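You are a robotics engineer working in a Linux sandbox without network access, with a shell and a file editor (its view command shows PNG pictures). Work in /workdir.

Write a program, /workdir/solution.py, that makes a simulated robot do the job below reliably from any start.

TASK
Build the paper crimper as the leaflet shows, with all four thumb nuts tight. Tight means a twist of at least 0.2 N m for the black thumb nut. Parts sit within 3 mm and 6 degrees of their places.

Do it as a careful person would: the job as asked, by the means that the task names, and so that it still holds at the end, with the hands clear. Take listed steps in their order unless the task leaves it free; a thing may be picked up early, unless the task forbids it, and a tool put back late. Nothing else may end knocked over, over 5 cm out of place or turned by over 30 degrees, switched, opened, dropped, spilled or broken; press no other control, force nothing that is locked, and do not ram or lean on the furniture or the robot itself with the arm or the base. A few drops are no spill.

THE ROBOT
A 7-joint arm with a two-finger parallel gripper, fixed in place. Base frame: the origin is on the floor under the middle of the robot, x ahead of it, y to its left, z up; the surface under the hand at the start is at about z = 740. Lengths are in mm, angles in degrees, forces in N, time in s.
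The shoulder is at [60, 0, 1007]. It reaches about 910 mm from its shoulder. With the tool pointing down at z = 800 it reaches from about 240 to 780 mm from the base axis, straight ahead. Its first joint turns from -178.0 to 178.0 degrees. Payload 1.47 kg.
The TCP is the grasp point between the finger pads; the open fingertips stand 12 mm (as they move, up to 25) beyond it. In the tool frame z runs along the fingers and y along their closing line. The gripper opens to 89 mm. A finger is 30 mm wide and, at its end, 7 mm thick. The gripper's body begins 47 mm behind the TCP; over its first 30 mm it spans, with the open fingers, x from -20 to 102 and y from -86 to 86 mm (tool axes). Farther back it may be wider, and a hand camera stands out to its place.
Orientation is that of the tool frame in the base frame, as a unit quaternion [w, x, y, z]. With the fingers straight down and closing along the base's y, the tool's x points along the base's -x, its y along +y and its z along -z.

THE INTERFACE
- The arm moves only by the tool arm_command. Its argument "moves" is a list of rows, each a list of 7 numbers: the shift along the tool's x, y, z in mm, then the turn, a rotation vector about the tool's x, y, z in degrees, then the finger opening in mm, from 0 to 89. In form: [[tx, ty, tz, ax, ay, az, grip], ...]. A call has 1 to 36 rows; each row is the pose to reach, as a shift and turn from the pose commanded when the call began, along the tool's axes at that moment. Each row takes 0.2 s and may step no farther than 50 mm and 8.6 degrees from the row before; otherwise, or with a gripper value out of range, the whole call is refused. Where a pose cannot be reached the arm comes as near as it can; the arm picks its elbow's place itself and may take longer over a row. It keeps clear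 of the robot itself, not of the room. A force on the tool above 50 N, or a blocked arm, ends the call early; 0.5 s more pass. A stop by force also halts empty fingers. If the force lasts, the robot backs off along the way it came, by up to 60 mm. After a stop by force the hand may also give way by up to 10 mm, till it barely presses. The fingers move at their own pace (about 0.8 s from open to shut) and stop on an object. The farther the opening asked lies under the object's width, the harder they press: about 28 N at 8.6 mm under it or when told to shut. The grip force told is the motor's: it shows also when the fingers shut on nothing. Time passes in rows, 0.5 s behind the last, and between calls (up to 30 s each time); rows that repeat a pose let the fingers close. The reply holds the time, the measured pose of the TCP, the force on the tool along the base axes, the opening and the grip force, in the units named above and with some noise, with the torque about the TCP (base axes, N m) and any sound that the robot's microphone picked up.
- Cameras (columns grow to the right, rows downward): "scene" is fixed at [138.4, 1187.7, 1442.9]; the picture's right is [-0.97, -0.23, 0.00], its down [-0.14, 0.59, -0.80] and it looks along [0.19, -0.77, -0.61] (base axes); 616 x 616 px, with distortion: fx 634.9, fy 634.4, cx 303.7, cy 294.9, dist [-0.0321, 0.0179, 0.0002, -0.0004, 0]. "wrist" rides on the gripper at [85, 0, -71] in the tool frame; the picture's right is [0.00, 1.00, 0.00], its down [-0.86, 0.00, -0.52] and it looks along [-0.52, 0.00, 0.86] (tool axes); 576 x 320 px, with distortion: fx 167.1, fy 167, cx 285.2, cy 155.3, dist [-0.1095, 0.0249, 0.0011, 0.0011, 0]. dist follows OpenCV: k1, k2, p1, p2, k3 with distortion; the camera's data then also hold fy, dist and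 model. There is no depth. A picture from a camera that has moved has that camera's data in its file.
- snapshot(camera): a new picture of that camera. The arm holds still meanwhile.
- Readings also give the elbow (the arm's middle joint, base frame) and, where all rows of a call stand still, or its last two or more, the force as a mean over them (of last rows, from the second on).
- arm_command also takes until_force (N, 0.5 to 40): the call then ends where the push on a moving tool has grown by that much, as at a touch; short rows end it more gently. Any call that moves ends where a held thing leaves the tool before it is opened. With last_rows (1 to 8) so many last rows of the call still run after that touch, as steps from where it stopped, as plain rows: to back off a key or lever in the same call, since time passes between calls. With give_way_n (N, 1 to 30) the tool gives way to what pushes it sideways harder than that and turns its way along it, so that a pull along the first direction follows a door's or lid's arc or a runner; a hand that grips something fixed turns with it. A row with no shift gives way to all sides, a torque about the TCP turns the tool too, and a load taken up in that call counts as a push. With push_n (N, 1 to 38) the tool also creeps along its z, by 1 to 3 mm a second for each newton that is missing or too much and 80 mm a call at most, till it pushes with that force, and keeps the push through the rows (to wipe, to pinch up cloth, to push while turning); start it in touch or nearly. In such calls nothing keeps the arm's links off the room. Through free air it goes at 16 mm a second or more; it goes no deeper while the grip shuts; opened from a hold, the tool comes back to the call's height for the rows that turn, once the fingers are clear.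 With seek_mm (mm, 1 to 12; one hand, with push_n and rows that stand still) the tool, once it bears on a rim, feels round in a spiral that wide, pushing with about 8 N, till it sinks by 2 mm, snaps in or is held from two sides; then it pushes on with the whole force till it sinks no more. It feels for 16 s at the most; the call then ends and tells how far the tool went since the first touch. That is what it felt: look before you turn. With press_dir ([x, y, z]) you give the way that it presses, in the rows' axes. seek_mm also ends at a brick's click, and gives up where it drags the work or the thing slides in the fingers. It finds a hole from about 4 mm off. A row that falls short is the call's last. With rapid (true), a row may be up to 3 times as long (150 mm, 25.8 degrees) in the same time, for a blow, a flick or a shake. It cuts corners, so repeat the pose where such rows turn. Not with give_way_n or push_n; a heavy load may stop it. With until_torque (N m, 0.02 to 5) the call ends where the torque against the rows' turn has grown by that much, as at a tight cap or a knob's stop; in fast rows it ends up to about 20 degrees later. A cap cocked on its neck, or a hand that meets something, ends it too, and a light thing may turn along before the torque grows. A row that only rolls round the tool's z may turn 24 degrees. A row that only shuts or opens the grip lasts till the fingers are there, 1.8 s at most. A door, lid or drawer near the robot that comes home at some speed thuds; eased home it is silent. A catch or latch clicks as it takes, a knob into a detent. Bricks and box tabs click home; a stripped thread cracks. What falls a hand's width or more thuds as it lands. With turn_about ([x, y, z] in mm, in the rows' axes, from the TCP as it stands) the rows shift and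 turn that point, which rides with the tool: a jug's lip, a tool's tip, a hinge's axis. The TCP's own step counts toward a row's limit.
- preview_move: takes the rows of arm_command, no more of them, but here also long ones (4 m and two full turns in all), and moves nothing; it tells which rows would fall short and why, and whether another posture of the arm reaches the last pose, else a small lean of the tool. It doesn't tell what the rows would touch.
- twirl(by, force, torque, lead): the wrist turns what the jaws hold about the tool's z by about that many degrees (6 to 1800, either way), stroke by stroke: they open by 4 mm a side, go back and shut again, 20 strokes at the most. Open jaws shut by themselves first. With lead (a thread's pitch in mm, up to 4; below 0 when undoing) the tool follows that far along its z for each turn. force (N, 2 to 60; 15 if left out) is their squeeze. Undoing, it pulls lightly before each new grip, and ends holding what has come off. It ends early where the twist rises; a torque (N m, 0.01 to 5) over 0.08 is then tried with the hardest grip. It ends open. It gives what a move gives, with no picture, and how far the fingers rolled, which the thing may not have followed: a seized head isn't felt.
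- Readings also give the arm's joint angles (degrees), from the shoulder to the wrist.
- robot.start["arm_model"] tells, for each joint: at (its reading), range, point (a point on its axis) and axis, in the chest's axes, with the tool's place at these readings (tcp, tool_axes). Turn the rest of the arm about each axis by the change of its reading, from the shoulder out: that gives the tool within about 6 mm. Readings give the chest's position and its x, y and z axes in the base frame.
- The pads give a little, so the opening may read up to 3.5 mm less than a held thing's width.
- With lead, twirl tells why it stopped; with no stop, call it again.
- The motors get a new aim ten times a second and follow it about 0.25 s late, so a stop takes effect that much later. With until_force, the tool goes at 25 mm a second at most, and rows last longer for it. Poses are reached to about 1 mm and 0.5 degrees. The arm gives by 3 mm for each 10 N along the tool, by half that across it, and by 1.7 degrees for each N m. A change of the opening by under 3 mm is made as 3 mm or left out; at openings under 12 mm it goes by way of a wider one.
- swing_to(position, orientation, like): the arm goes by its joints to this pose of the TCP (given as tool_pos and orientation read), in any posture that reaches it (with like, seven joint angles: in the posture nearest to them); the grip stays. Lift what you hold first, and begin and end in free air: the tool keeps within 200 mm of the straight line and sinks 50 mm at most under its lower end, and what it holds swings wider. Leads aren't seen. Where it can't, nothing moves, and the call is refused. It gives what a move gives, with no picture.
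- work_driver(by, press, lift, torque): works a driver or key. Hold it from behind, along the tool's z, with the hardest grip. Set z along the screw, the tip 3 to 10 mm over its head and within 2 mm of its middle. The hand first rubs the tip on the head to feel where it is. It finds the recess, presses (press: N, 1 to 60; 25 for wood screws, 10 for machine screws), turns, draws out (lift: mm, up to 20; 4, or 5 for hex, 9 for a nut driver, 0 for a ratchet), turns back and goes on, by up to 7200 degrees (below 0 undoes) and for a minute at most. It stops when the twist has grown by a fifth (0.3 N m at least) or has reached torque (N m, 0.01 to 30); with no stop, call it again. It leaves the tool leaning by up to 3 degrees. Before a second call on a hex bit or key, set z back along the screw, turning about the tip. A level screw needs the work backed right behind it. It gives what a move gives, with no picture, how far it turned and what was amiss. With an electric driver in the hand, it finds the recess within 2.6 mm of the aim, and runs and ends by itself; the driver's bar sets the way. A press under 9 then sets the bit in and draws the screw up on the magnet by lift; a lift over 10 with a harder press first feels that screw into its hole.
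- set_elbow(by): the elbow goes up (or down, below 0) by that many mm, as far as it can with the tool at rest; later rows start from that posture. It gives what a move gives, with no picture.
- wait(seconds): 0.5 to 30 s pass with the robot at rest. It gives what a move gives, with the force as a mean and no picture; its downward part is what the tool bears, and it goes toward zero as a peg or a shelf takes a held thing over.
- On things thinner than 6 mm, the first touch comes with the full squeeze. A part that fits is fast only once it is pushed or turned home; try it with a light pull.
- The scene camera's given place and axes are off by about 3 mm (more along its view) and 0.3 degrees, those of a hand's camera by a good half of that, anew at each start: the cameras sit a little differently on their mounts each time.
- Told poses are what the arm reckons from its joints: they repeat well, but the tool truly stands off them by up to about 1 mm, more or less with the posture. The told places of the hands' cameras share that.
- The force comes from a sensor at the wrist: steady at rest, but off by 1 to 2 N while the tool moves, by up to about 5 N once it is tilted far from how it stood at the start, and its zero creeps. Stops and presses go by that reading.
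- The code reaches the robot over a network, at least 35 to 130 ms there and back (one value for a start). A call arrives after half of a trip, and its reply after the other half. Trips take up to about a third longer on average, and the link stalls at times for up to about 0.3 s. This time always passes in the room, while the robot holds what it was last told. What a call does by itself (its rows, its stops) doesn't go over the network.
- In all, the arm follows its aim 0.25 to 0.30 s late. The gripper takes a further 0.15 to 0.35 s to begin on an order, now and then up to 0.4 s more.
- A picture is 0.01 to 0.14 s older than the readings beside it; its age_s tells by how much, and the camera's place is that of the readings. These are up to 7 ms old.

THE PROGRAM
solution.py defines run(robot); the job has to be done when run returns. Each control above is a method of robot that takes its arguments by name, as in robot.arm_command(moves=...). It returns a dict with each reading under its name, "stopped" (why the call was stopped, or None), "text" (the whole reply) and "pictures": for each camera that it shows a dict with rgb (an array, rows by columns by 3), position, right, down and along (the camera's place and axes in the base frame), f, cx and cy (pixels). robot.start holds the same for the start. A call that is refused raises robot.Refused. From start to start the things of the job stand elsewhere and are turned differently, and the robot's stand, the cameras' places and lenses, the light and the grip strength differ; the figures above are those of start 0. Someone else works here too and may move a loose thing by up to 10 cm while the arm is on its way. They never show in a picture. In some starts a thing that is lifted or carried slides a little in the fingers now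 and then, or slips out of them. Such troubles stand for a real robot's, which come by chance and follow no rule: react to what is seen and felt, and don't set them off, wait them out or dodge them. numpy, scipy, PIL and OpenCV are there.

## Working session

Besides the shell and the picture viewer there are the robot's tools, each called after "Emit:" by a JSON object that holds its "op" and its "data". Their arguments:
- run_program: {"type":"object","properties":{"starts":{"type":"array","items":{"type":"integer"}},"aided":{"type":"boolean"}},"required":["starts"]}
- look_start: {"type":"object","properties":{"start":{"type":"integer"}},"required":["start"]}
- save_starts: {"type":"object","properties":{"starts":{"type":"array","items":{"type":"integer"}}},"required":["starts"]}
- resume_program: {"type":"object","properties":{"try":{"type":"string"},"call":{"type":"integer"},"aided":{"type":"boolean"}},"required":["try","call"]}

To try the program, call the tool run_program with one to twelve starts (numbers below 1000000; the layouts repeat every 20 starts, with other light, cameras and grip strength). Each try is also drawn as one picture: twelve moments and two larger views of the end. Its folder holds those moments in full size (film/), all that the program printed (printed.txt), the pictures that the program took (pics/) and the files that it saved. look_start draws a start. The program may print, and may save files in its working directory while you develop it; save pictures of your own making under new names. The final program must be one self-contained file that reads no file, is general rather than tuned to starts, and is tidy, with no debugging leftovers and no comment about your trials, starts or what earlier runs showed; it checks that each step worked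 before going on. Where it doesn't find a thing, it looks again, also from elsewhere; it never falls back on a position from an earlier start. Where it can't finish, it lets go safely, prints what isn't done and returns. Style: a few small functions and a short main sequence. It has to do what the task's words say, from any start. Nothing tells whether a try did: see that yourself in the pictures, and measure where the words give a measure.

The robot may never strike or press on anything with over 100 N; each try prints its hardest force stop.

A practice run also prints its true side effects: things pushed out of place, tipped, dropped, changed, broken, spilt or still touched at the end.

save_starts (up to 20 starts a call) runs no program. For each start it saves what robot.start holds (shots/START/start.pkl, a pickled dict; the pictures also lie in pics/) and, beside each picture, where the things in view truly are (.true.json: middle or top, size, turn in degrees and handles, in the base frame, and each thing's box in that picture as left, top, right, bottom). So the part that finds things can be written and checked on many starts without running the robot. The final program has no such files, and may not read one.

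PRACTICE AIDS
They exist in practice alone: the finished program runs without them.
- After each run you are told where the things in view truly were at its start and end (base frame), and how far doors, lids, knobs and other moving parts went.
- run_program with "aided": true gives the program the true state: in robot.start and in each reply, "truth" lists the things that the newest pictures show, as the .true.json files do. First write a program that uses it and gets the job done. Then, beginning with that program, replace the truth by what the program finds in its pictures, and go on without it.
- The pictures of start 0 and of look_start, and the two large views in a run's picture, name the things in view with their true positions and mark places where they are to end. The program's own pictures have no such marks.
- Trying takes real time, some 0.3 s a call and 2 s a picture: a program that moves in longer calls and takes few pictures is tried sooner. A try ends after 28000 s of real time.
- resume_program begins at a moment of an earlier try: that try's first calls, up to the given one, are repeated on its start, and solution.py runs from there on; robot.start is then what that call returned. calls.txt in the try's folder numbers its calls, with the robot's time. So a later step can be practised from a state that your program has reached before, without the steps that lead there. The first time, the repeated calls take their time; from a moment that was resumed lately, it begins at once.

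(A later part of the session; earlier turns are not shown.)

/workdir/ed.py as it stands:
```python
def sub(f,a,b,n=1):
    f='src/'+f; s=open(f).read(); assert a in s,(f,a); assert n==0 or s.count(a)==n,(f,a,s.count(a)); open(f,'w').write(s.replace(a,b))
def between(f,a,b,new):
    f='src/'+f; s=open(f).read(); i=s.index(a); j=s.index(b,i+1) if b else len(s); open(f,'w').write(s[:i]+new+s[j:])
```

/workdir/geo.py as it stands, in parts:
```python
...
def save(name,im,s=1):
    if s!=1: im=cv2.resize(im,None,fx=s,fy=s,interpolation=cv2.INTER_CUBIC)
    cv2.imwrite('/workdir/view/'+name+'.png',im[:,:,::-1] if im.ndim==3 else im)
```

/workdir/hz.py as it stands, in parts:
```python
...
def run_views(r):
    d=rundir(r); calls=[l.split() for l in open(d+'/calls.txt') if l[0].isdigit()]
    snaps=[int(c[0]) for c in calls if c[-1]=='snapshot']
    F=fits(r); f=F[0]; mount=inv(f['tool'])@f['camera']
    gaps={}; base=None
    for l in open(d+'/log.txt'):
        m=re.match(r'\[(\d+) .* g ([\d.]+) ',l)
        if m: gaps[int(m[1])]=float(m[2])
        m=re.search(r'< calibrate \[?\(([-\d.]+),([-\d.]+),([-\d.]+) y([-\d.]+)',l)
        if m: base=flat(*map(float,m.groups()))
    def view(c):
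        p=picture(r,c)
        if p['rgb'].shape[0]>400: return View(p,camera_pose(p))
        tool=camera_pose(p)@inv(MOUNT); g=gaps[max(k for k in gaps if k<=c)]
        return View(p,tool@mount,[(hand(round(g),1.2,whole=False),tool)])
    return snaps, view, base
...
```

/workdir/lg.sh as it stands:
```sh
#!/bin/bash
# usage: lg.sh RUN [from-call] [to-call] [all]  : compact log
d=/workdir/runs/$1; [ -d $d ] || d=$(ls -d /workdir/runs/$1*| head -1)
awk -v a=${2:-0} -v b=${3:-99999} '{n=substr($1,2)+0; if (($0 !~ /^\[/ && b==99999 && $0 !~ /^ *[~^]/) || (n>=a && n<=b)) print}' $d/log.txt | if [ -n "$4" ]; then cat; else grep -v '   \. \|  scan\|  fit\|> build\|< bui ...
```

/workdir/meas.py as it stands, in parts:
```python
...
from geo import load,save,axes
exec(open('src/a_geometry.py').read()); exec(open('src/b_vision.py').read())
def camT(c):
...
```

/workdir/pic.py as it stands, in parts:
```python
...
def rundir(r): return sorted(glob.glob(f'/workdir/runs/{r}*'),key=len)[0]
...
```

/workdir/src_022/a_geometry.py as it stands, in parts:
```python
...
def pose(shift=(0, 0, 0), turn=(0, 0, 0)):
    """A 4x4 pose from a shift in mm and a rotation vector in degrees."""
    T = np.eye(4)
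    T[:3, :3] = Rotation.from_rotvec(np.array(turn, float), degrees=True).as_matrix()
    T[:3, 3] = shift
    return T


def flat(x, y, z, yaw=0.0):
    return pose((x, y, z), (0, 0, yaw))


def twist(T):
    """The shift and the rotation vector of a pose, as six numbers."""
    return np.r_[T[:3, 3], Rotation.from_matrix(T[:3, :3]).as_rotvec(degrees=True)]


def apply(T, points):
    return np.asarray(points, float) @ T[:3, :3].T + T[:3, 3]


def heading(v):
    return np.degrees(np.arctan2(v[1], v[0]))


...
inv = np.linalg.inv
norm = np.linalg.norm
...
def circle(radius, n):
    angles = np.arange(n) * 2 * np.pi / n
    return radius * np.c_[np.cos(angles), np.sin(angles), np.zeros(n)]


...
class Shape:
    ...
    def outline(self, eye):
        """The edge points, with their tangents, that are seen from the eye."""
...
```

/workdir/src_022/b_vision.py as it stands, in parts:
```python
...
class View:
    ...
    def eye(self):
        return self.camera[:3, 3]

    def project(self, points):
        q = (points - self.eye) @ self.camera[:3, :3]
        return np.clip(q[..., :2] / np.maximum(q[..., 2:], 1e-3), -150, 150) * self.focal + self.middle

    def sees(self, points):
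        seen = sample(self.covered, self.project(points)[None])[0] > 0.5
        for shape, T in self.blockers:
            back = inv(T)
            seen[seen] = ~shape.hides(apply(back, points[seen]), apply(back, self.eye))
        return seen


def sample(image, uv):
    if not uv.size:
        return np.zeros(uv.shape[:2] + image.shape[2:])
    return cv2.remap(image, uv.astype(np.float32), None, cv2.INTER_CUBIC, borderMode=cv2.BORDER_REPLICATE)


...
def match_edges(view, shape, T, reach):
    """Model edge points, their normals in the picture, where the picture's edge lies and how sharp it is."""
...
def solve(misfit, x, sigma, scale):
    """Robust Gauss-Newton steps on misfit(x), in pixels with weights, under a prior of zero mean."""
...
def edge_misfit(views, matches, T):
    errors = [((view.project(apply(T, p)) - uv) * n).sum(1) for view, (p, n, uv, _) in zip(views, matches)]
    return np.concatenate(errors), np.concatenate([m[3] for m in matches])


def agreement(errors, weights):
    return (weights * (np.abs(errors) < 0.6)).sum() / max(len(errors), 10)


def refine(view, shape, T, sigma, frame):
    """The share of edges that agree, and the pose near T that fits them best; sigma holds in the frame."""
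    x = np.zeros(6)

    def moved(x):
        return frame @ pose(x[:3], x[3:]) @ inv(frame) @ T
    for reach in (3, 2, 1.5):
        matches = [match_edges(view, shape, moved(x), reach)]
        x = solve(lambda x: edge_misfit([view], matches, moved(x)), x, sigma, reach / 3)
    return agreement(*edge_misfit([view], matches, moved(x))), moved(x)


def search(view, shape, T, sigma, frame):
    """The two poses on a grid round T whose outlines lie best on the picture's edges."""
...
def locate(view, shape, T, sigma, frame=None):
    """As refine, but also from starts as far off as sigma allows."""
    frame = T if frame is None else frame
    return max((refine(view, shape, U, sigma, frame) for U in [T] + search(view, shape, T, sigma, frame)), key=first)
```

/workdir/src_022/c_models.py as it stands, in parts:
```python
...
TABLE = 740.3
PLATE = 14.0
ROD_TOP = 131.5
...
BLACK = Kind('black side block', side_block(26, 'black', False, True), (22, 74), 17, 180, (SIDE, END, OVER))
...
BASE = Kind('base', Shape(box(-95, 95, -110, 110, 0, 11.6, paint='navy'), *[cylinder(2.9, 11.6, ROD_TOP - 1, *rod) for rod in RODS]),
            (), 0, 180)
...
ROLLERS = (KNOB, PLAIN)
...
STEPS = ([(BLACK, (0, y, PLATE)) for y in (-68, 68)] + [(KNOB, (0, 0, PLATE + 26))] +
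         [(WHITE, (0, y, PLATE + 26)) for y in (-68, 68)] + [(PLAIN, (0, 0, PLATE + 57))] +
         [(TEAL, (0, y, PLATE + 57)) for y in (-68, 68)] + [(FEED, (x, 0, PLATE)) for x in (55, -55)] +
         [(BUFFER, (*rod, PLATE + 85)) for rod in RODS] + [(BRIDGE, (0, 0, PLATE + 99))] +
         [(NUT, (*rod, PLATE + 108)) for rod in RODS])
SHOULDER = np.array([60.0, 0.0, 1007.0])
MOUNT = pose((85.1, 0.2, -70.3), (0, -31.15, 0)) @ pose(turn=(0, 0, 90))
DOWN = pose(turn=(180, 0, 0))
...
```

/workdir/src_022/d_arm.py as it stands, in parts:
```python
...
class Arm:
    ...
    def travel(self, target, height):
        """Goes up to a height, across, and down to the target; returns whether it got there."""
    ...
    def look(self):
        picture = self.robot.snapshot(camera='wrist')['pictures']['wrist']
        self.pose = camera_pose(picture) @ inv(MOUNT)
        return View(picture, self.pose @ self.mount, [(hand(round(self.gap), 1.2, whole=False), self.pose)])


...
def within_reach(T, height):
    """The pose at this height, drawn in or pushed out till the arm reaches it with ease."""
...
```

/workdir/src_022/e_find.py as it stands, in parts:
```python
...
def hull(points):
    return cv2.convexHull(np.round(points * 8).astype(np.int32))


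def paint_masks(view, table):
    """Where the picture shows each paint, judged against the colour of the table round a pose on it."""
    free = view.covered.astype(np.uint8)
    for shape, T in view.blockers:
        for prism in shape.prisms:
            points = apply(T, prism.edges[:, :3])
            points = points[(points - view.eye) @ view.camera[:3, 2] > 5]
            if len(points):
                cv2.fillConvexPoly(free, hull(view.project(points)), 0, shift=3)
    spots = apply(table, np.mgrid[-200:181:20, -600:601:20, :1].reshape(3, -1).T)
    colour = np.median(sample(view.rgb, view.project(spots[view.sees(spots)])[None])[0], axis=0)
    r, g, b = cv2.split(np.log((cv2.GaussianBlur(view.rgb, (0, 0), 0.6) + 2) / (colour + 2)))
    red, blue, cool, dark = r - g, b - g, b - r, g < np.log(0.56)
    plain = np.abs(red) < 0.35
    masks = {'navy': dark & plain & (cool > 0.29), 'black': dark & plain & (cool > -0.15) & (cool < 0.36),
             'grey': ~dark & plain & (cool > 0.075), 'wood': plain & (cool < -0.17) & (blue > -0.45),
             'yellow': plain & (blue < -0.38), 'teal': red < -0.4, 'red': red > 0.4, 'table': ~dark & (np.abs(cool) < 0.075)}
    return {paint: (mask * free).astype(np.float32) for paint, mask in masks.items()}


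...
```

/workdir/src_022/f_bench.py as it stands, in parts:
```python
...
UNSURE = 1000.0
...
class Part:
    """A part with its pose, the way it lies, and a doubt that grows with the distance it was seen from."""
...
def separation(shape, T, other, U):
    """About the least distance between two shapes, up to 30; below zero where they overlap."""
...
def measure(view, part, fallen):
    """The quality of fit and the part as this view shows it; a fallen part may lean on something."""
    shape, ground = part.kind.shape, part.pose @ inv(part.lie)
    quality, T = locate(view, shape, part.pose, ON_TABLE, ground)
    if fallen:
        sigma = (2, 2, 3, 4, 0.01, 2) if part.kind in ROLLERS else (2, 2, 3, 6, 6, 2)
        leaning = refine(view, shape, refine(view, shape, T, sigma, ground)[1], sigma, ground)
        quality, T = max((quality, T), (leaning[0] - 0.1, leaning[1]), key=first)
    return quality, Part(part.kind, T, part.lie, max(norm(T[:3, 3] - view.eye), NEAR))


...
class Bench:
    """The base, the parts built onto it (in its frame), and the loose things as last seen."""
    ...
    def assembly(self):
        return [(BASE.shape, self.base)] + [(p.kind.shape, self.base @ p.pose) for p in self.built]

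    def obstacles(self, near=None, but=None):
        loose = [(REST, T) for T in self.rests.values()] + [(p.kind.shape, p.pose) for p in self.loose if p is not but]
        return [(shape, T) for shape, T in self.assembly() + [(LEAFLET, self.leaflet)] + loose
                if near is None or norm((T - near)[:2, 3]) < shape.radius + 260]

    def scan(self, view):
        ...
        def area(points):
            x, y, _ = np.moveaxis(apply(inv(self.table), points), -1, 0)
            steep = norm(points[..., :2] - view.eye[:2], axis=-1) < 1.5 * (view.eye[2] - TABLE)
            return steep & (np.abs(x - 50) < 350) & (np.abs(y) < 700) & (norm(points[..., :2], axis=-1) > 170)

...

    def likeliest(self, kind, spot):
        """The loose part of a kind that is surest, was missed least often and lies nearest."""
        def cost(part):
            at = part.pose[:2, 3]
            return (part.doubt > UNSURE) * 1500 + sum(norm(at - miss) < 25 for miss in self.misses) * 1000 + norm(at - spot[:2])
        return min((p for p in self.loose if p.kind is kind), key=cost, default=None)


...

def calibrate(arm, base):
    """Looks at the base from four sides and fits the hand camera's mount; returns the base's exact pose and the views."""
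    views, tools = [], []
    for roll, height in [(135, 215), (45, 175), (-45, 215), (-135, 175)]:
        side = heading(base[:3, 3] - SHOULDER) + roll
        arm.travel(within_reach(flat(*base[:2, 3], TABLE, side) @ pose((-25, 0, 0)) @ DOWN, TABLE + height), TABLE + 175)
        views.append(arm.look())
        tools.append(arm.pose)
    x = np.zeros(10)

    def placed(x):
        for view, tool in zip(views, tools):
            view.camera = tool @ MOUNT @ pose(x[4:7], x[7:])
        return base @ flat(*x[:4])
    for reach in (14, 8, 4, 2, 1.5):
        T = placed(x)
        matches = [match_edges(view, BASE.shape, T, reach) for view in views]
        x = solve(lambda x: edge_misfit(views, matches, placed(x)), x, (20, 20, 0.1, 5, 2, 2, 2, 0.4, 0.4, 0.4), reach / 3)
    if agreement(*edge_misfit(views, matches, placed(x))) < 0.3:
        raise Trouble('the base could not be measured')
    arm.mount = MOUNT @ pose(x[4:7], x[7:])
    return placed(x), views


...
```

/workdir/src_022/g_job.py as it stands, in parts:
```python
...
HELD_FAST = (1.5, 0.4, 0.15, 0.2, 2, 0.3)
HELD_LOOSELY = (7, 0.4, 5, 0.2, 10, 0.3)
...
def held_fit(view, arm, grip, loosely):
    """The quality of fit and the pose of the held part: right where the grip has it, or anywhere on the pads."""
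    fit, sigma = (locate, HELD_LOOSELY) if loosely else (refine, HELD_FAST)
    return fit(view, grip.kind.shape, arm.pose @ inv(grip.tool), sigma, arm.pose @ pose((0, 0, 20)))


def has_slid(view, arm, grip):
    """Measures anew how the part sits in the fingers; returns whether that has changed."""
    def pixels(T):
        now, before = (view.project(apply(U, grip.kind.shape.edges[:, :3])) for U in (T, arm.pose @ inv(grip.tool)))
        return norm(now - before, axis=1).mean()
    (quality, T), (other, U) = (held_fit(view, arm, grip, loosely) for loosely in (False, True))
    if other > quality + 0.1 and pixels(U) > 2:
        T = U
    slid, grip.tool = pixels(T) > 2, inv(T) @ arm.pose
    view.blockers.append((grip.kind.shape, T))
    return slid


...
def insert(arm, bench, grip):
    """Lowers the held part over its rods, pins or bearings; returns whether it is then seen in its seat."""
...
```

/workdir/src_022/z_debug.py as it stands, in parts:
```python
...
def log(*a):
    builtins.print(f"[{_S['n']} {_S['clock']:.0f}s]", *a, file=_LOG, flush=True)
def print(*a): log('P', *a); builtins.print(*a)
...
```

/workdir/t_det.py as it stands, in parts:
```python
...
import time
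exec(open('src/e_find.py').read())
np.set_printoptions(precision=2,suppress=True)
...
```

View /workdir/view/p.png

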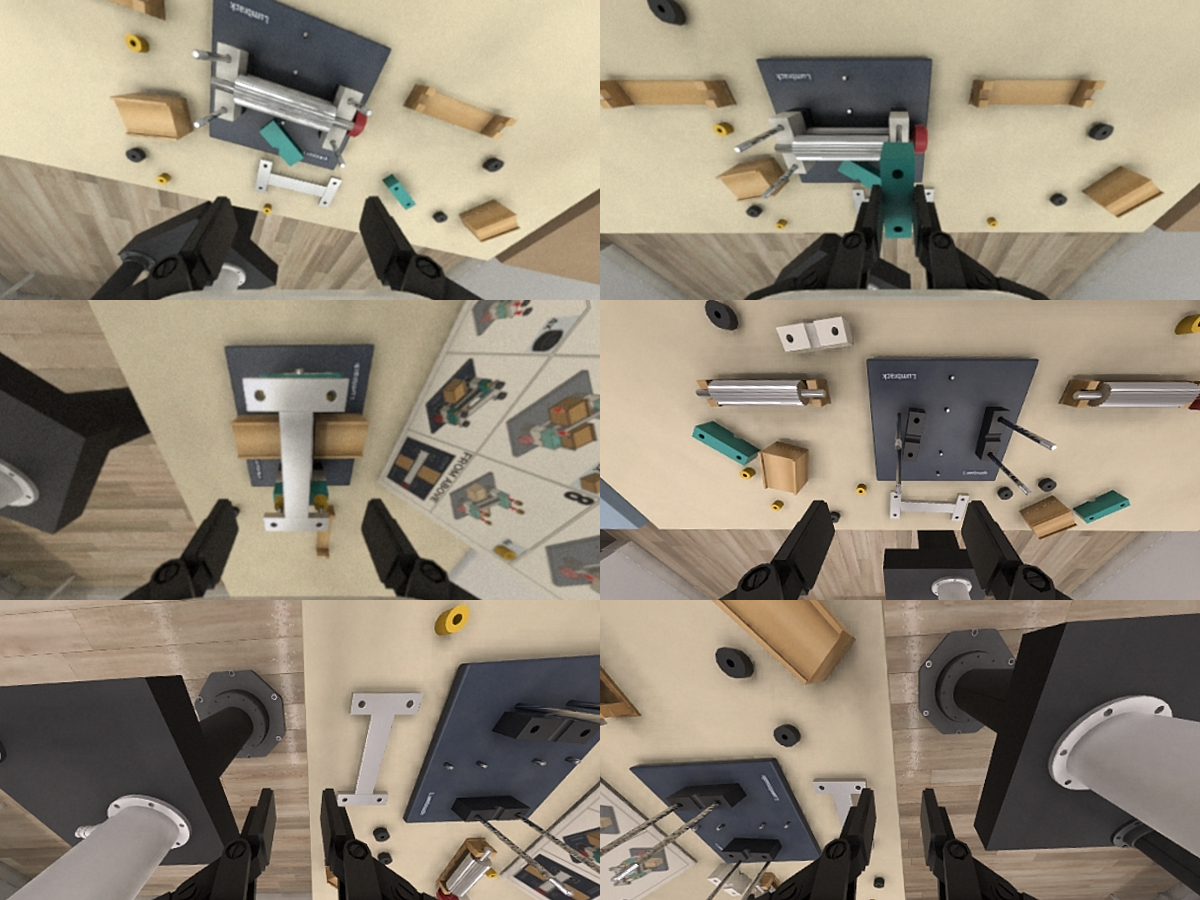

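```bash
cd /workdir; W=150 ./lg.sh 022_start48 408 419 all | grep -v "> \|< has\|< base" | head -24; echo; W=150 ./lg.sh 022_start42 156 184 all | grep "knob\|stopped\| g 30\| g 2" | head -30; echo;  W=230 ./lg.sh 022_start43 519 530 all | grep "\. \|holds" | cut -c1-60,100-230
```

```text
[408 666s] fit crimper bridge ref (356.3,273.6,740.7 y170.3 t0.2) [ 0.3 0.3 0. -0. -0.2 0.1] q=0.79
[409 668s] . arm_c 5 [356.4, 273.2, 802.4] F [0.1, 0.1, -1.0] g 26.1 26.5 j [41, 5, 2, 142, 0, 33, -37] 
[409 668s] < pick crimper bridge(0.3,0.1,26.9 y-89.9 t0.2) w26 l0 BUILD 
[410 671s] . arm_c 11 [529.2, 249.0, 929.6] F [0.0, 0.2, -0.5] g 26.1 27.0 j [37, 14, -10, 106, 3, 60, -64] 
[411 673s] . arm_c 1 [529.4, 249.6, 910.9] F [0.2, 0.4, -0.6] g 26.1 26.4 j [37, 15, -10, 108, 4, 57, -65] 
[412 673s] fit crimper bridge ref (529.4,249.2,884.4 y-179.9 t1.8) [-0.2 0.1 0. 0. -2.1 -0.1] q=0.65
[412 673s] fit crimper bridge loc (529.3,249.6,882.1 y-180.0 t0.3) [-0.1 0.1 2.3 0. -0.2 -0. ] q=0.70
[412 673s] fit base loc (529.1,249.8,740.3 y-0.0 t0.0) [-0.3 -0.6 0. -0. 0. 0. ] q=0.99
[413 675s] . arm_c 3 [529.3, 248.5, 905.3] F [0.4, 0.3, -0.7] g 26.1 26.5 j [36, 14, -9, 110, 5, 55, -66] 
[414 679s] . arm_c 20 [529.6, 249.1, 885.0] F [0.4, 0.8, 0.6] g 26.1 26.0 j [36, 16, -9, 111, 5, 52, -66] stopped in row 17: touch; 
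[415 679s] fit crimper bridge ref (529.4,249.1,858.4 y179.8 t0.6) [ 0.1 0.1 -0. -0. -0.1 -0.1] q=0.69
[415 679s] fit crimper bridge loc (529.3,249.5,856.4 y179.7 t1.5) [ 0.2 -0. 2. -0. 2. 0. ] q=0.70
[416 682s] . arm_c 2 [529.3, 248.9, 887.6] F [0.2, 0.6, -0.9] g 26.1 26.4 j [36, 16, -9, 111, 5, 53, -66] 
[417 684s] . arm_c 9 [529.4, 249.6, 884.7] F [0.0, 0.4, 1.4] g 26.1 26.8 j [36, 16, -9, 111, 5, 52, -66] stopped in row 7: touch; 
[418 684s] . arm_c 2 [529.1, 249.0, 887.0] F [0.1, 0.3, -1.0] g 26.1 26.2 j [35, 16, -9, 111, 6, 52, -67] 
[419 686s] . arm_c 9 [529.5, 249.0, 884.8] F [0.2, 0.9, 0.7] g 26.1 26.7 j [36, 16, -9, 111, 5, 52, -66] stopped in row 6: touch; 

[156 316s] > pick knob roller(662.0,226.6,756.3 y44.4 t0.0)@16
[159 329s] fit knob roller loc (655.1,229.7,765.3 y44.8 t0.0) [ 1.5 0.1 0. 0. -0. 0.8] q=0.61
[159 329s] fit knob roller ref (655.2,229.7,767.7 y44.9 t0.2) [ 0.1 -0.2 2.4 -0.2 -0. 0.1] q=0.63
[159 329s] fit knob roller ref (655.2,229.5,769.1 y45.1 t0.6) [-0.1 -0.3 1.4 -0.4 -0. 0.2] q=0.65
[159 329s] fit knob roller loc (656.7,226.5,756.3 y45.5 t0.0) [-0.3 -2.2 -0. -0. 0. 1.5] q=0.55
[159 329s] fit knob roller ref (657.0,226.7,758.0 y45.9 t0.4) [ 0.3 -0.2 1.7 -0.4 -0. 0.4] q=0.52
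[159 329s] fit knob roller ref (657.1,226.9,762.1 y46.1 t0.4) [ 0.3 0.1 4.1 -0. -0. 0.2] q=0.58
[159 329s] fit knob roller loc (657.5,227.2,773.3 y45.3 t0.0) [ 2.6 -3.7 -0. 0. 0. -2.7] q=0.63
[159 329s] fit knob roller ref (657.6,227.1,772.4 y45.3 t0.5) [ 0. 0.2 -0.9 0.5 0. -0. ] q=0.63
[159 329s] fit knob roller ref (657.6,227.1,772.1 y45.3 t0.5) [ 0. -0. -0.2 0. 0. -0. ] q=0.63
[161 337s] fit knob roller loc (656.0,230.7,773.3 y42.0 t0.0) [ 1.4 3.5 -0. 0. -0. -3.3] q=0.36
[161 337s] fit knob roller ref (655.8,230.9,773.2 y42.2 t0.7) [ 0. 0.7 -0.1 0.7 -0. 0.2] q=0.41
[161 337s] fit knob roller ref (655.8,230.9,773.0 y42.4 t1.2) [ 0.1 0.3 -0.2 0.5 -0. 0.1] q=0.43
[165 342s] fit knob roller loc (658.0,229.2,765.3 y43.7 t0.0) [ 2. -1. -0. 0. 0. -0.3] q=0.69
[165 342s] fit knob roller ref (658.1,229.3,764.5 y43.8 t1.2) [ 0.1 0.4 -0.8 1.2 0. 0.1] q=0.71
[165 342s] fit knob roller ref (658.2,229.3,764.1 y43.8 t1.6) [ 0. 0.1 -0.4 0.5 -0. 0. ] q=0.73
[165 342s] fit knob roller loc (659.6,228.9,756.3 y43.6 t0.0) [ 1.3 -2.8 0. 0. -0. -0.4] q=0.67
[165 342s] fit knob roller ref (659.3,228.8,759.6 y43.6 t1.5) [-0.2 -0.2 3.2 -1.5 -0. -0. ] q=0.61
[165 342s] fit knob roller ref (659.6,228.2,761.8 y43.6 t1.6) [-0.2 -0.6 2.3 -0.1 -0. 0. ] q=0.67
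[165 342s] fit knob roller loc (657.2,228.5,773.3 y43.4 t0.0) [ 1.7 -1.2 -0. 0. 0. -0.6] q=0.58
[165 342s] fit knob roller ref (657.7,228.8,769.6 y43.8 t1.5) [ 0.6 0.8 -3.7 1.5 0. 0.4] q=0.67
[165 342s] fit knob roller ref (658.0,229.0,767.4 y43.9 t3.0) [ 0.3 0.7 -2.2 1.5 0. 0.2] q=0.71
[165 342s] > pick knob roller(658.0,229.2,765.3 y43.7 t0.0)
[168 352s] fit knob roller loc (659.8,229.8,765.3 y42.0 t0.0) [ 2.5 -2.5 -0. 0. 0. -2. ] q=0.52
[168 352s] fit knob roller ref (659.9,230.1,764.1 y42.2 t0.6) [ 0.2 0.3 -1.1 0.6 0. 0.2] q=0.52
[168 352s] fit knob roller ref (659.9,230.2,763.8 y42.3 t1.0) [ 0.1 0.3 -0.3 0.4 0. 0.1] q=0.51
[168 352s] fit knob roller loc (663.1,229.5,756.3 y42.1 t0.0) [ 3.6 -5.3 0. 0. 0. -1.9] q=0.52
[168 352s] fit knob roller ref (663.2,229.7,756.4 y42.2 t1.1) [0.2 0.4 0.2 1.1 0. 0.1] q=0.54
[168 352s] fit knob roller ref (663.1,229.8,756.3 y42.5 t2.1) [-0. 0.4 -0. 1. 0. 0.3] q=0.54
[168 352s] fit knob roller loc (658.8,227.6,773.3 y41.9 t0.0) [ 2.9 -3.7 -0. 0. 0. -2.1] q=0.44

[519 1502s] . arm_c 3 [506.5, 131.8, 915.7] F [0.1, -0.6, 0.76] 
[520 1503s] . arm_c 1 [506.6, 131.8, 915.8] F [0.2, -0.7, 0.76] 
[521 1505s] . arm_c 7 [506.8, 131.8, 891.5] F [0.0, -0.7, 0.76] 
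[521 1505s] > holds_twist 
[522 1507s] . arm_c 2 [506.3, 131.5, 891.5] F [-3.3, -2.3, 1, 76] 
[523 1513s] . arm_c 29 [506.3, 131.3, 891.3] F [-2.9, -2.6, 1, 91] 
[524 1515s] . arm_c 2 [506.7, 131.7, 891.8] F [0.2, -0.8, 0.91] 
[524 1515s] < holds_twist None 
[525 1527s] . twirl 0 [505.7, 132.0, 891.6] F [0.2, -0.8, 0.100] fingers rolled: 1.0 strokes: 2 stopped: the twist at the wrist rose to the torque asked for
[526 1528s] . arm_c 2 [505.7, 132.0, 891.6] F [0.4, -0.7, 0.100] 
[527 1529s] . arm_c 3 [505.8, 132.4, 921.4] F [0.3, -0.9, 0.100] 
[528 1532s] . arm_c 8 [454.6, 267.8, 915.8] F [0.2, -0.7, 0., 65] 
[529 1532s] . arm_c 1 [454.6, 267.7, 915.9] F [0.2, -0.6, 0., 65] 
[530 1534s] . arm_c 7 [454.4, 267.5, 891.1] F [0.4, -0.8, 0., 65] 
[530 1534s] > holds_twist 
```

```bash
cd /workdir; cat > /tmp/e4.py <<'EOF'
from ed import *
# refine over several views
sub('b_vision.py','def refine(view, shape, T, sigma, frame):','def refine(views, shape, T, sigma, frame):')
sub('b_vision.py','''        matches = [match_edges(view, shape, moved(x), reach)]
        x = solve(lambda x: edge_misfit([view], matches, moved(x)), x, sigma, reach / 3)
    return agreement(*edge_misfit([view], matches, moved(x))), moved(x)''','''        matches = [match_edges(view, shape, moved(x), reach) for view in views]
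        x = solve(lambda x: edge_misfit(views, matches, moved(x)), x, sigma, reach / 3)
    return agreement(*edge_misfit(views, matches, moved(x))), moved(x)''')
sub('b_vision.py','max((refine(view, shape, U','max((refine([view], shape, U')
sub('f_bench.py','refine(view, shape, refine(view, shape, T','refine([view], shape, refine([view], shape, T')
between('g_job.py','    fit, sigma = (locate','def has_slid','''    shape, T, pads = grip.kind.shape, arm.pose @ inv(grip.tool), arm.pose @ pose((0, 0, 20))
    return locate(view, shape, T, HELD_LOOSELY, pads) if loosely else refine([view], shape, T, HELD_FAST, pads)


''')
# silhouettes
between('e_find.py','def paint_masks','    spots = ','''def fill(image, view, prism, T, value):
    points = apply(T, prism.edges[:, :3])
    points = points[(points - view.eye) @ view.camera[:3, 2] > 5]
    if len(points):
        cv2.fillConvexPoly(image, hull(view.project(points)), int(value), shift=3)


def paint_masks(view, table):
    """Where the picture shows each paint, judged against the colour of the table round a pose on it."""
    free = view.covered.astype(np.uint8)
    for shape, T in view.blockers:
        for prism in shape.prisms:
            fill(free, view, prism, T, 0)
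''')
sub('f_bench.py','(np.abs(x - 50) < 350)','(x > -245) & (x < 400)')
sub('f_bench.py','''    def likeliest(self''','''    def lacks(self, kind):
        """Whether fewer loose parts of a kind are known than are still needed."""
        return sum(p.kind is kind and p.doubt < UNSURE for p in self.loose) < sum(k is kind for k, _ in STEPS[len(self.built):])

    def likeliest(self''')
between('f_bench.py','def calibrate','    x = np.zeros(10)','''def orbit(arm, base, outward, height):
    """Views of the base from four sides."""
    views = []
    for roll, higher in [(135, 40), (45, 0), (-45, 40), (-135, 0)]:
        side = heading(base[:3, 3] - SHOULDER) + roll
        arm.travel(within_reach(flat(*base[:2, 3], 0, side) @ pose((outward, 0, 0)) @ DOWN, TABLE + height + higher), TABLE + height)
        views.append(arm.look())
    return views


def calibrate(arm, base):
    """Fits the hand camera's mount to views of the base; returns the base's exact pose and the views."""
    views = orbit(arm, base, -25, 175)
    tools = [view.camera @ inv(MOUNT) for view in views]
''')
open('src/f_perch.py','w').write('''# ---------------------------------------------------------------- finding a part that fell onto the base

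def evidence(view, bench, kind):
    """For each pixel: 1 where a kind's paint shows that no known thing accounts for, -1 where plate or table shows."""
    masks, known = paint_masks(view, bench.table), np.zeros(view.covered.shape, np.uint8)
    paints = set(kind.shape.paints) - {None}
    for shape, T in bench.obstacles():
        for prism in (p for p in shape.prisms if len(p.faces) > 60):
            fill(known, view, prism, T, (prism.paint or 'grey') in paints)
    unknown = sum(masks[paint] for paint in paints) * (1 - cv2.dilate(known, np.ones((3, 3))))
    return cv2.GaussianBlur(unknown - masks['navy'] - masks['table'], (0, 0), 0.8)


def covered(views, maps, shape, poses):
    """How much of the evidence the shape covers in each of the poses."""
    faces = shape.faces[::len(shape.faces) // 200 + 1]
    points, normals = (faces[:, k:k + 3] @ poses[:, :3, :3].transpose(0, 2, 1) for k in (0, 3))
    points, score = points + poses[:, None, :3, 3], 0
    for view, weights in zip(views, maps):
        rays = view.eye - points
        score += (sample(weights, view.project(points)) * (normals * rays).sum(-1).clip(0) / norm(rays, axis=-1) ** 3).sum(1)
    return score


def guess_poses(views, maps, kind, base):
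    """Poses over the base that cover the evidence well, climbed to from random ones round its warmest spots."""
    rng, middle = np.random.default_rng(), pose(kind.shape.faces[:, :3].mean(0))
    spots = apply(base, np.mgrid[-120:121:5, -135:136:5, PLATE:ROD_TOP + 25:5].reshape(3, -1).T)
    warmth = sum(sample(cv2.GaussianBlur(weights.clip(0), (0, 0), 2), view.project(spots).reshape(49, -1, 2)).ravel().clip(0) ** 0.5
                 for view, weights in zip(views, maps)) ** 6 + 1e-9
    lies = np.array([pose(turn=twist(lie)[3:]) @ inv(middle) for lie in kind.lies])[rng.integers(len(kind.lies), size=600)]
    grounds = np.array([flat(*spot, rng.uniform(0, 360)) for spot in rng.choice(spots, len(lies), p=warmth / warmth.sum())])
    scores = np.full(len(lies), -np.inf)
    for stride in np.geomspace(8, 0.7, 70):
        trials = grounds.copy()
        trials[:, :3, 3] += rng.normal(0, stride, (len(lies), 3))
        turns = rng.normal(0, stride / kind.shape.radius, (len(lies), 3)) * [0.6, 0.6, 1.2]
        trials[:, :3, :3] = Rotation.from_rotvec(turns).as_matrix() @ trials[:, :3, :3]
        tried = covered(views, maps, kind.shape, trials @ lies) * (trials[:, 2, 2] > 0.6) * (2 + trials[:, 2, 2])
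        grounds[tried > scores], scores = trials[tried > scores], np.maximum(scores, tried)
        best = np.argsort(-scores)[:int(0.955 * len(scores))]
        grounds, lies, scores = grounds[best], lies[best], scores[best]
    return grounds @ lies


def as_lying(kind, T):
    """The part at this pose, with the lie that is nearest to it."""
    axis = np.array((0, 1, 0) if kind in ROLLERS else (0, 0, 1))
    alike = [T @ pose(turn=angle * axis) for angle in range(0, 360, 5 if kind in ROLLERS else kind.period or 5)]
    return Part(kind, *max(itertools.product(alike, kind.lies), key=lambda c: c[0][2, :3] @ c[1][2, :3]))


def find_perched(views, bench, kind):
    """The quality of fit and the part of this kind that best explains what the views show on the base."""
    maps, found = [evidence(view, bench, kind) for view in views], []
    for view in views:
        view.blockers += bench.assembly()
    for T in guess_poses(views, maps, kind, bench.base):
        if all(separation(kind.shape, T, *built) > -8 for built in bench.assembly()):
            for sigma in (4, 2):
                quality, T = refine(views, kind.shape, T, np.repeat([sigma, 2 * sigma], 3), T)
            found.append((quality, as_lying(kind, T)))
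    return max(found, key=first, default=(0, None))


''')
EOF
python3 /tmp/e4.py; tail -c 200 src/f_bench.py; printf '\n\n' >> src/f_bench.py; python3 - <<'EOF'
import re
s=open('/workdir/src/f_bench.py').read().rstrip('\n')+'\n\n\n'; open('/workdir/src/f_bench.py','w').write(s)
EOF
cat > t9.py <<'EOF'
"""t9.py RUN step kindword call call ... : offline find_perched"""
from hz import *
def bench_at(base,step):
    b=Bench(base,base@flat(200,0,0)); b.built=[Part(k,pose(s)) for k,s in STEPS[:step]]; return b
def test(r,step,calls,b=None):
    snaps,view,base=run_views(r); b=b or bench_at(base,step); K=STEPS[step][0]
    vs=[view(c) for c in calls]; maps=[evidence(v,b,K) for v in vs]
    t=time.time(); q,p=find_perched(vs,b,K); T=inv(base)@p.pose if p else np.eye(4)
    print(r,calls[0],K.name,f'{time.time()-t:.1f}s q={q:.2f}',p and (apply(p.pose,K.shape.faces[:,:3].mean(0)).round(0),'inbase',T[:3,3].round(0),'lie',p.lie[2,:3].round(0),'tilt',round(np.degrees(np.arccos(min(1,(p.pose@inv(p.lie))[2,2]))))))
    tiles=[]
    for v,m in zip(vs,maps):
        im=v.rgb.clip(0,255).astype(np.uint8); mm=np.dstack([m.clip(0,1)*255,(-m).clip(0,1)*90,(-m).clip(0,1)*90]).astype(np.uint8)
        u=v.project(apply(base,(0,0,40))).astype(int); out=[]
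        for a in (im,mm):
            a=cv2.resize(a,None,fx=1.5,fy=1.5,interpolation=cv2.INTER_CUBIC)
            if p and not out:
                for w in v.project(apply(p.pose,K.shape.outline(apply(inv(p.pose),v.eye))[0])): cv2.circle(a,tuple(np.round((w+.5)*1.5-.5).astype(int).clip(-999,9999).tolist()),0,(255,0,0),-1)
            y,x=int(u[1]*1.5),int(u[0]*1.5); out.append(np.pad(a,((150,150),(150,150),(0,0)))[y:y+300,x:x+300])
        tiles.append(out)
    return tiles
if __name__=='__main__':
    rows=[]
    for a in sys.argv[1:]:
        r,step,*calls=a.split(','); t=test(r,int(step),list(map(int,calls))); rows.append(np.hstack([t[0][0],t[0][1],t[1][0],t[1][1]]))
    Image.fromarray(np.vstack(rows)).save('view/p.png')
EOF
for r in 42 47 51; do grep snapshot runs/022_start$r/calls.txt | awk -v r=$r '(r==42&&$1>357&&$1<412)||(r==47&&$1>420&&$1<475)||(r==51&&$1>75&&$1<112) {printf $1" "}'; echo; done
```

```text
ot - SHOULDER))))
        for lean in (0, 30):
            arm.travel(within_reach(flat(*spot, side) @ pose(turn=(0, -lean, 0)) @ DOWN, TABLE + 240), TABLE + 200)
            bench.scan(arm.look())


360 363 366 369 373 376 379 382 386 389 392 395 399 403 407 410 
423 426 429 432 435 438 441 444 447 450 453 456 459 462 465 468 471 474 
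76 79 82 85 88 91 94 97 101 104 107 110 
```

```bash
cd /workdir; python3 t9.py 022_start42,7,317,366,373,376 022_start47,14,423,432,438,441 022_start51,1,76,94,101,104
```

```text
022_start42 317 teal side block 3.9s q=0.89 (array([441., 289., 766.]), 'inbase', array([-75.,  -2.,  26.]), 'lie', array([0., 1., 0.]), 'tilt', 2)
022_start47 423 crimper bridge 10.6s q=0.72 (array([408., 477., 877.]), 'inbase', array([ -4.,  -1., 132.]), 'lie', array([0., 0., 1.]), 'tilt', 0)
022_start51 76 black side block 2.7s q=0.50 (array([578., 145., 770.]), 'inbase', array([-1., 45., 42.]), 'lie', array([ 0.,  0., -1.]), 'tilt', 10)
```

View /workdir/view/p.png

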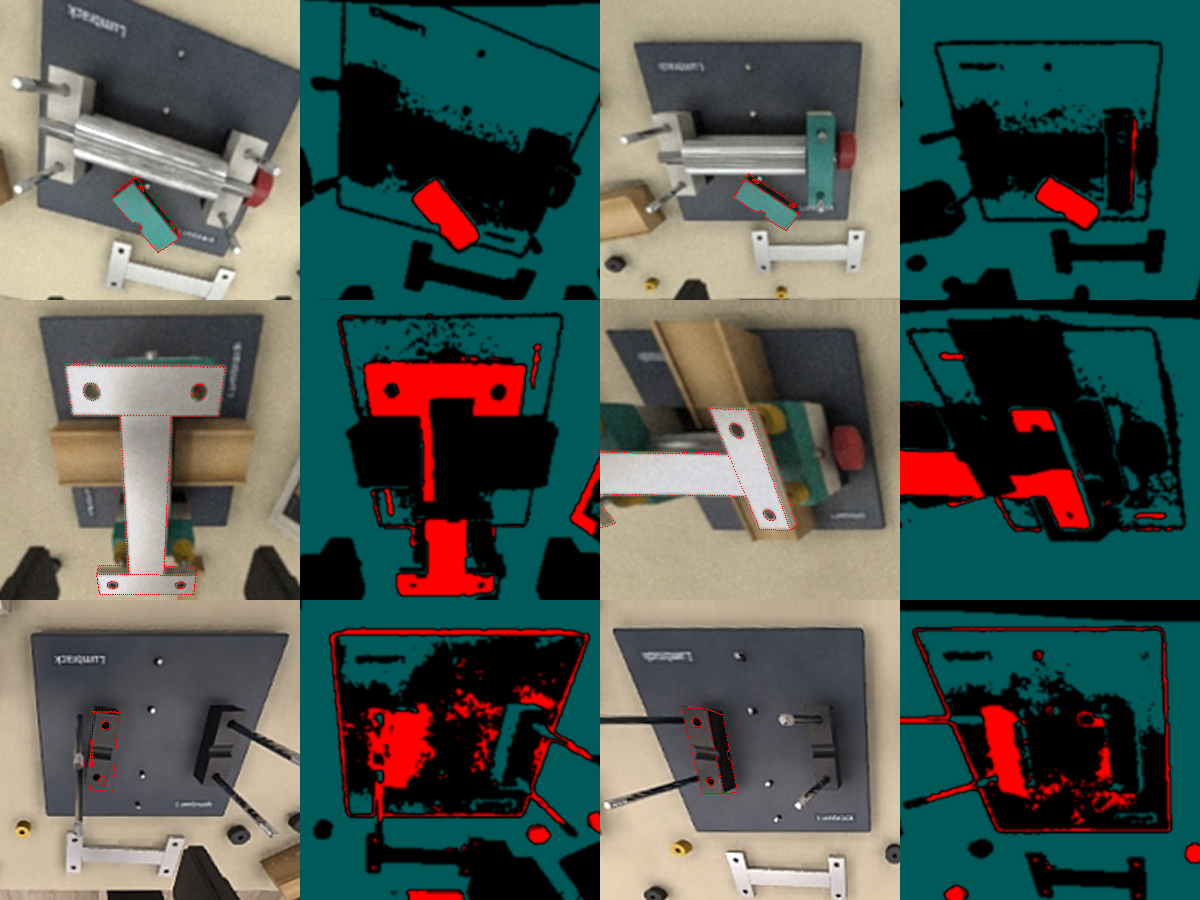

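```bash
cd /workdir; cat > /tmp/c1.py <<'EOF'
import sys; sys.path.insert(0,'/workdir')
from hz import *
import re
for st in [42,43,45,46,47,48,50,52,53,54,55]:
    r=f'022_start{st}'; snaps,view,base=run_views(r)
    L=open(rundir(r)+'/log.txt').read()
    c=int(re.search(r'\[(\d+) \d+s\] > build knob',L)[1]); c2=int(re.findall(r'\[(\d+) \d+s\] > base_has_moved',L[L.index('> build knob'):])[0])
    out=[]
    for cc in (c,c2):
        v=view(max(s for s in snaps if s<=cc)); B=[(BLACK.shape,base@pose(s)) for k,s in STEPS[:2]]
        im=cv2.GaussianBlur(v.rgb,(0,0),0.6)
        def px(P,bl):
            v2=view(max(s for s in snaps if s<=cc)); v2.blockers+=bl; return sample(im,v.project(P[v2.sees(P)])[None])[0]
        plate=px(apply(base,np.mgrid[-80:81:4,-95:96:4,12.5:13].reshape(3,-1).T),B+[(BASE.shape,base)]); med=np.median(plate,0)
        f=BLACK.shape.faces; top=f[(f[:,5]>.9)&(np.abs(f[:,1])<8)&(np.abs(np.abs(f[:,0])-14)<5),:3]+(0,0,.2); side=f[(np.abs(f[:,4])>.9)&(np.abs(f[:,2]-13)<8)&(np.abs(np.abs(f[:,0])-20)<12)]; side=side[:,:3]+.2*side[:,3:]
        def st_(p):
            if not len(p): return '-'
            l=np.log((p+2)/(med+2)); return 'c%5.2f..%5.2f g%5.2f..%5.2f'%(*np.percentile(l[:,2]-l[:,0],[10,90]),*np.percentile(l[:,1],[5,90]))
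        out.append(f"{med.round(0)} P {st_(plate)} | T {st_(px(np.vstack([apply(T,top) for _,T in B]),B))} | S {st_(px(np.vstack([apply(T,side) for _,T in B]),B))}")
    print(st,out[0])
EOF
python3 /tmp/c1.py
```

```text
Traceback (most recent call last):
  File "/tmp/c1.py", line 7, in <module>
    c=int(re.search(r'\[(\d+) \d+s\] > build knob',L)[1]); c2=int(re.findall(r'\[(\d+) \d+s\] > base_has_moved',L[L.index('> build knob'):])[0])
          ~~~~~~~~~~~~~~~~~~~~~~~~~~~~~~~~~~~~~~~~~~~^^^
TypeError: 'NoneType' object is not subscriptable
```

```bash
cd /workdir; sed -i 's/\\] > build knob/\\] +> build knob/; s/\\] > base_has_moved/\\] +> base_has_moved/' /tmp/c1.py; grep -m2 "build knob" runs/022_start42/log.txt; sed -i "s/build knob'/build +knob'/; s/L\[L.index('> build +knob'):\]/L[L.index('knob roller',L.index(f'[{c} ')):]/" /tmp/c1.py; python3 /tmp/c1.py
```

```text
Traceback (most recent call last):
  File "/tmp/c1.py", line 7, in <module>
    c=int(re.search(r'\[(\d+) \d+s\] +> build +knob',L)[1]); c2=int(re.findall(r'\[(\d+) \d+s\] +> base_has_moved',L[L.index('> build knob'):])[0])
                                                                                                                     ~~~~~~~^^^^^^^^^^^^^^^^
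ValueError: substring not found
```

```bash
cd /workdir; sed -i "s/; c2=int.*$/; c2=c/; s/for cc in (c,c2)/for cc in (c,)/" /tmp/c1.py; python3 /tmp/c1.py
```

```text
42 [83. 87. 93.] P c-0.04.. 0.04 g-0.23.. 0.13 | T c-0.15..-0.09 g-0.59.. 0.44 | S c-0.12.. 0.10 g-1.72..-0.17
43 [68. 70. 75.] P c-0.04.. 0.05 g-0.23.. 0.10 | T c-0.17..-0.14 g-0.29.. 0.53 | S c-0.05.. 0.03 g-1.71..-1.25
45 [83. 85. 95.] P c-0.04.. 0.04 g-0.20.. 0.12 | T c-0.16..-0.12 g-0.54.. 0.49 | S c-0.01.. 0.06 g-1.63..-1.21
46 [87. 89. 92.] P c-0.04.. 0.03 g-0.25.. 0.11 | T c-0.16..-0.11 g-0.66.. 0.46 | S c-0.03.. 0.05 g-1.74..-1.27
47 [68. 70. 74.] P c-0.04.. 0.04 g-0.23.. 0.11 | T c-0.15..-0.12 g-0.51.. 0.48 | S c-0.10.. 0.10 g-1.89..-1.31
48 [72. 82. 95.] P c-0.04.. 0.06 g-0.22.. 0.12 | T c-0.17..-0.11 g-0.44.. 0.55 | S c 0.03.. 0.13 g-1.69..-1.21
50 [72. 74. 79.] P c-0.04.. 0.04 g-0.20.. 0.12 | T c-0.15..-0.12 g-0.51.. 0.48 | S c-0.03.. 0.08 g-1.96..-1.43
52 [91. 93. 99.] P c-0.04.. 0.02 g-0.23.. 0.10 | T c-0.16..-0.11 g-0.58.. 0.45 | S c-0.05.. 0.04 g-1.65..-1.23
53 [79. 81. 86.] P c-0.04.. 0.03 g-0.23.. 0.11 | T c-0.16..-0.11 g-0.40.. 0.50 | S c-0.02.. 0.06 g-1.87..-1.35
54 [77. 81. 87.] P c-0.04.. 0.04 g-0.23.. 0.12 | T c-0.16..-0.12 g-0.51.. 0.46 | S c-0.06.. 0.10 g-1.90..-1.35
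55 [88. 89. 93.] P c-0.04.. 0.03 g-0.23.. 0.11 | T c-0.14..-0.10 g-0.39.. 0.48 | S c-0.02.. 0.09 g-1.77..-1.27
```

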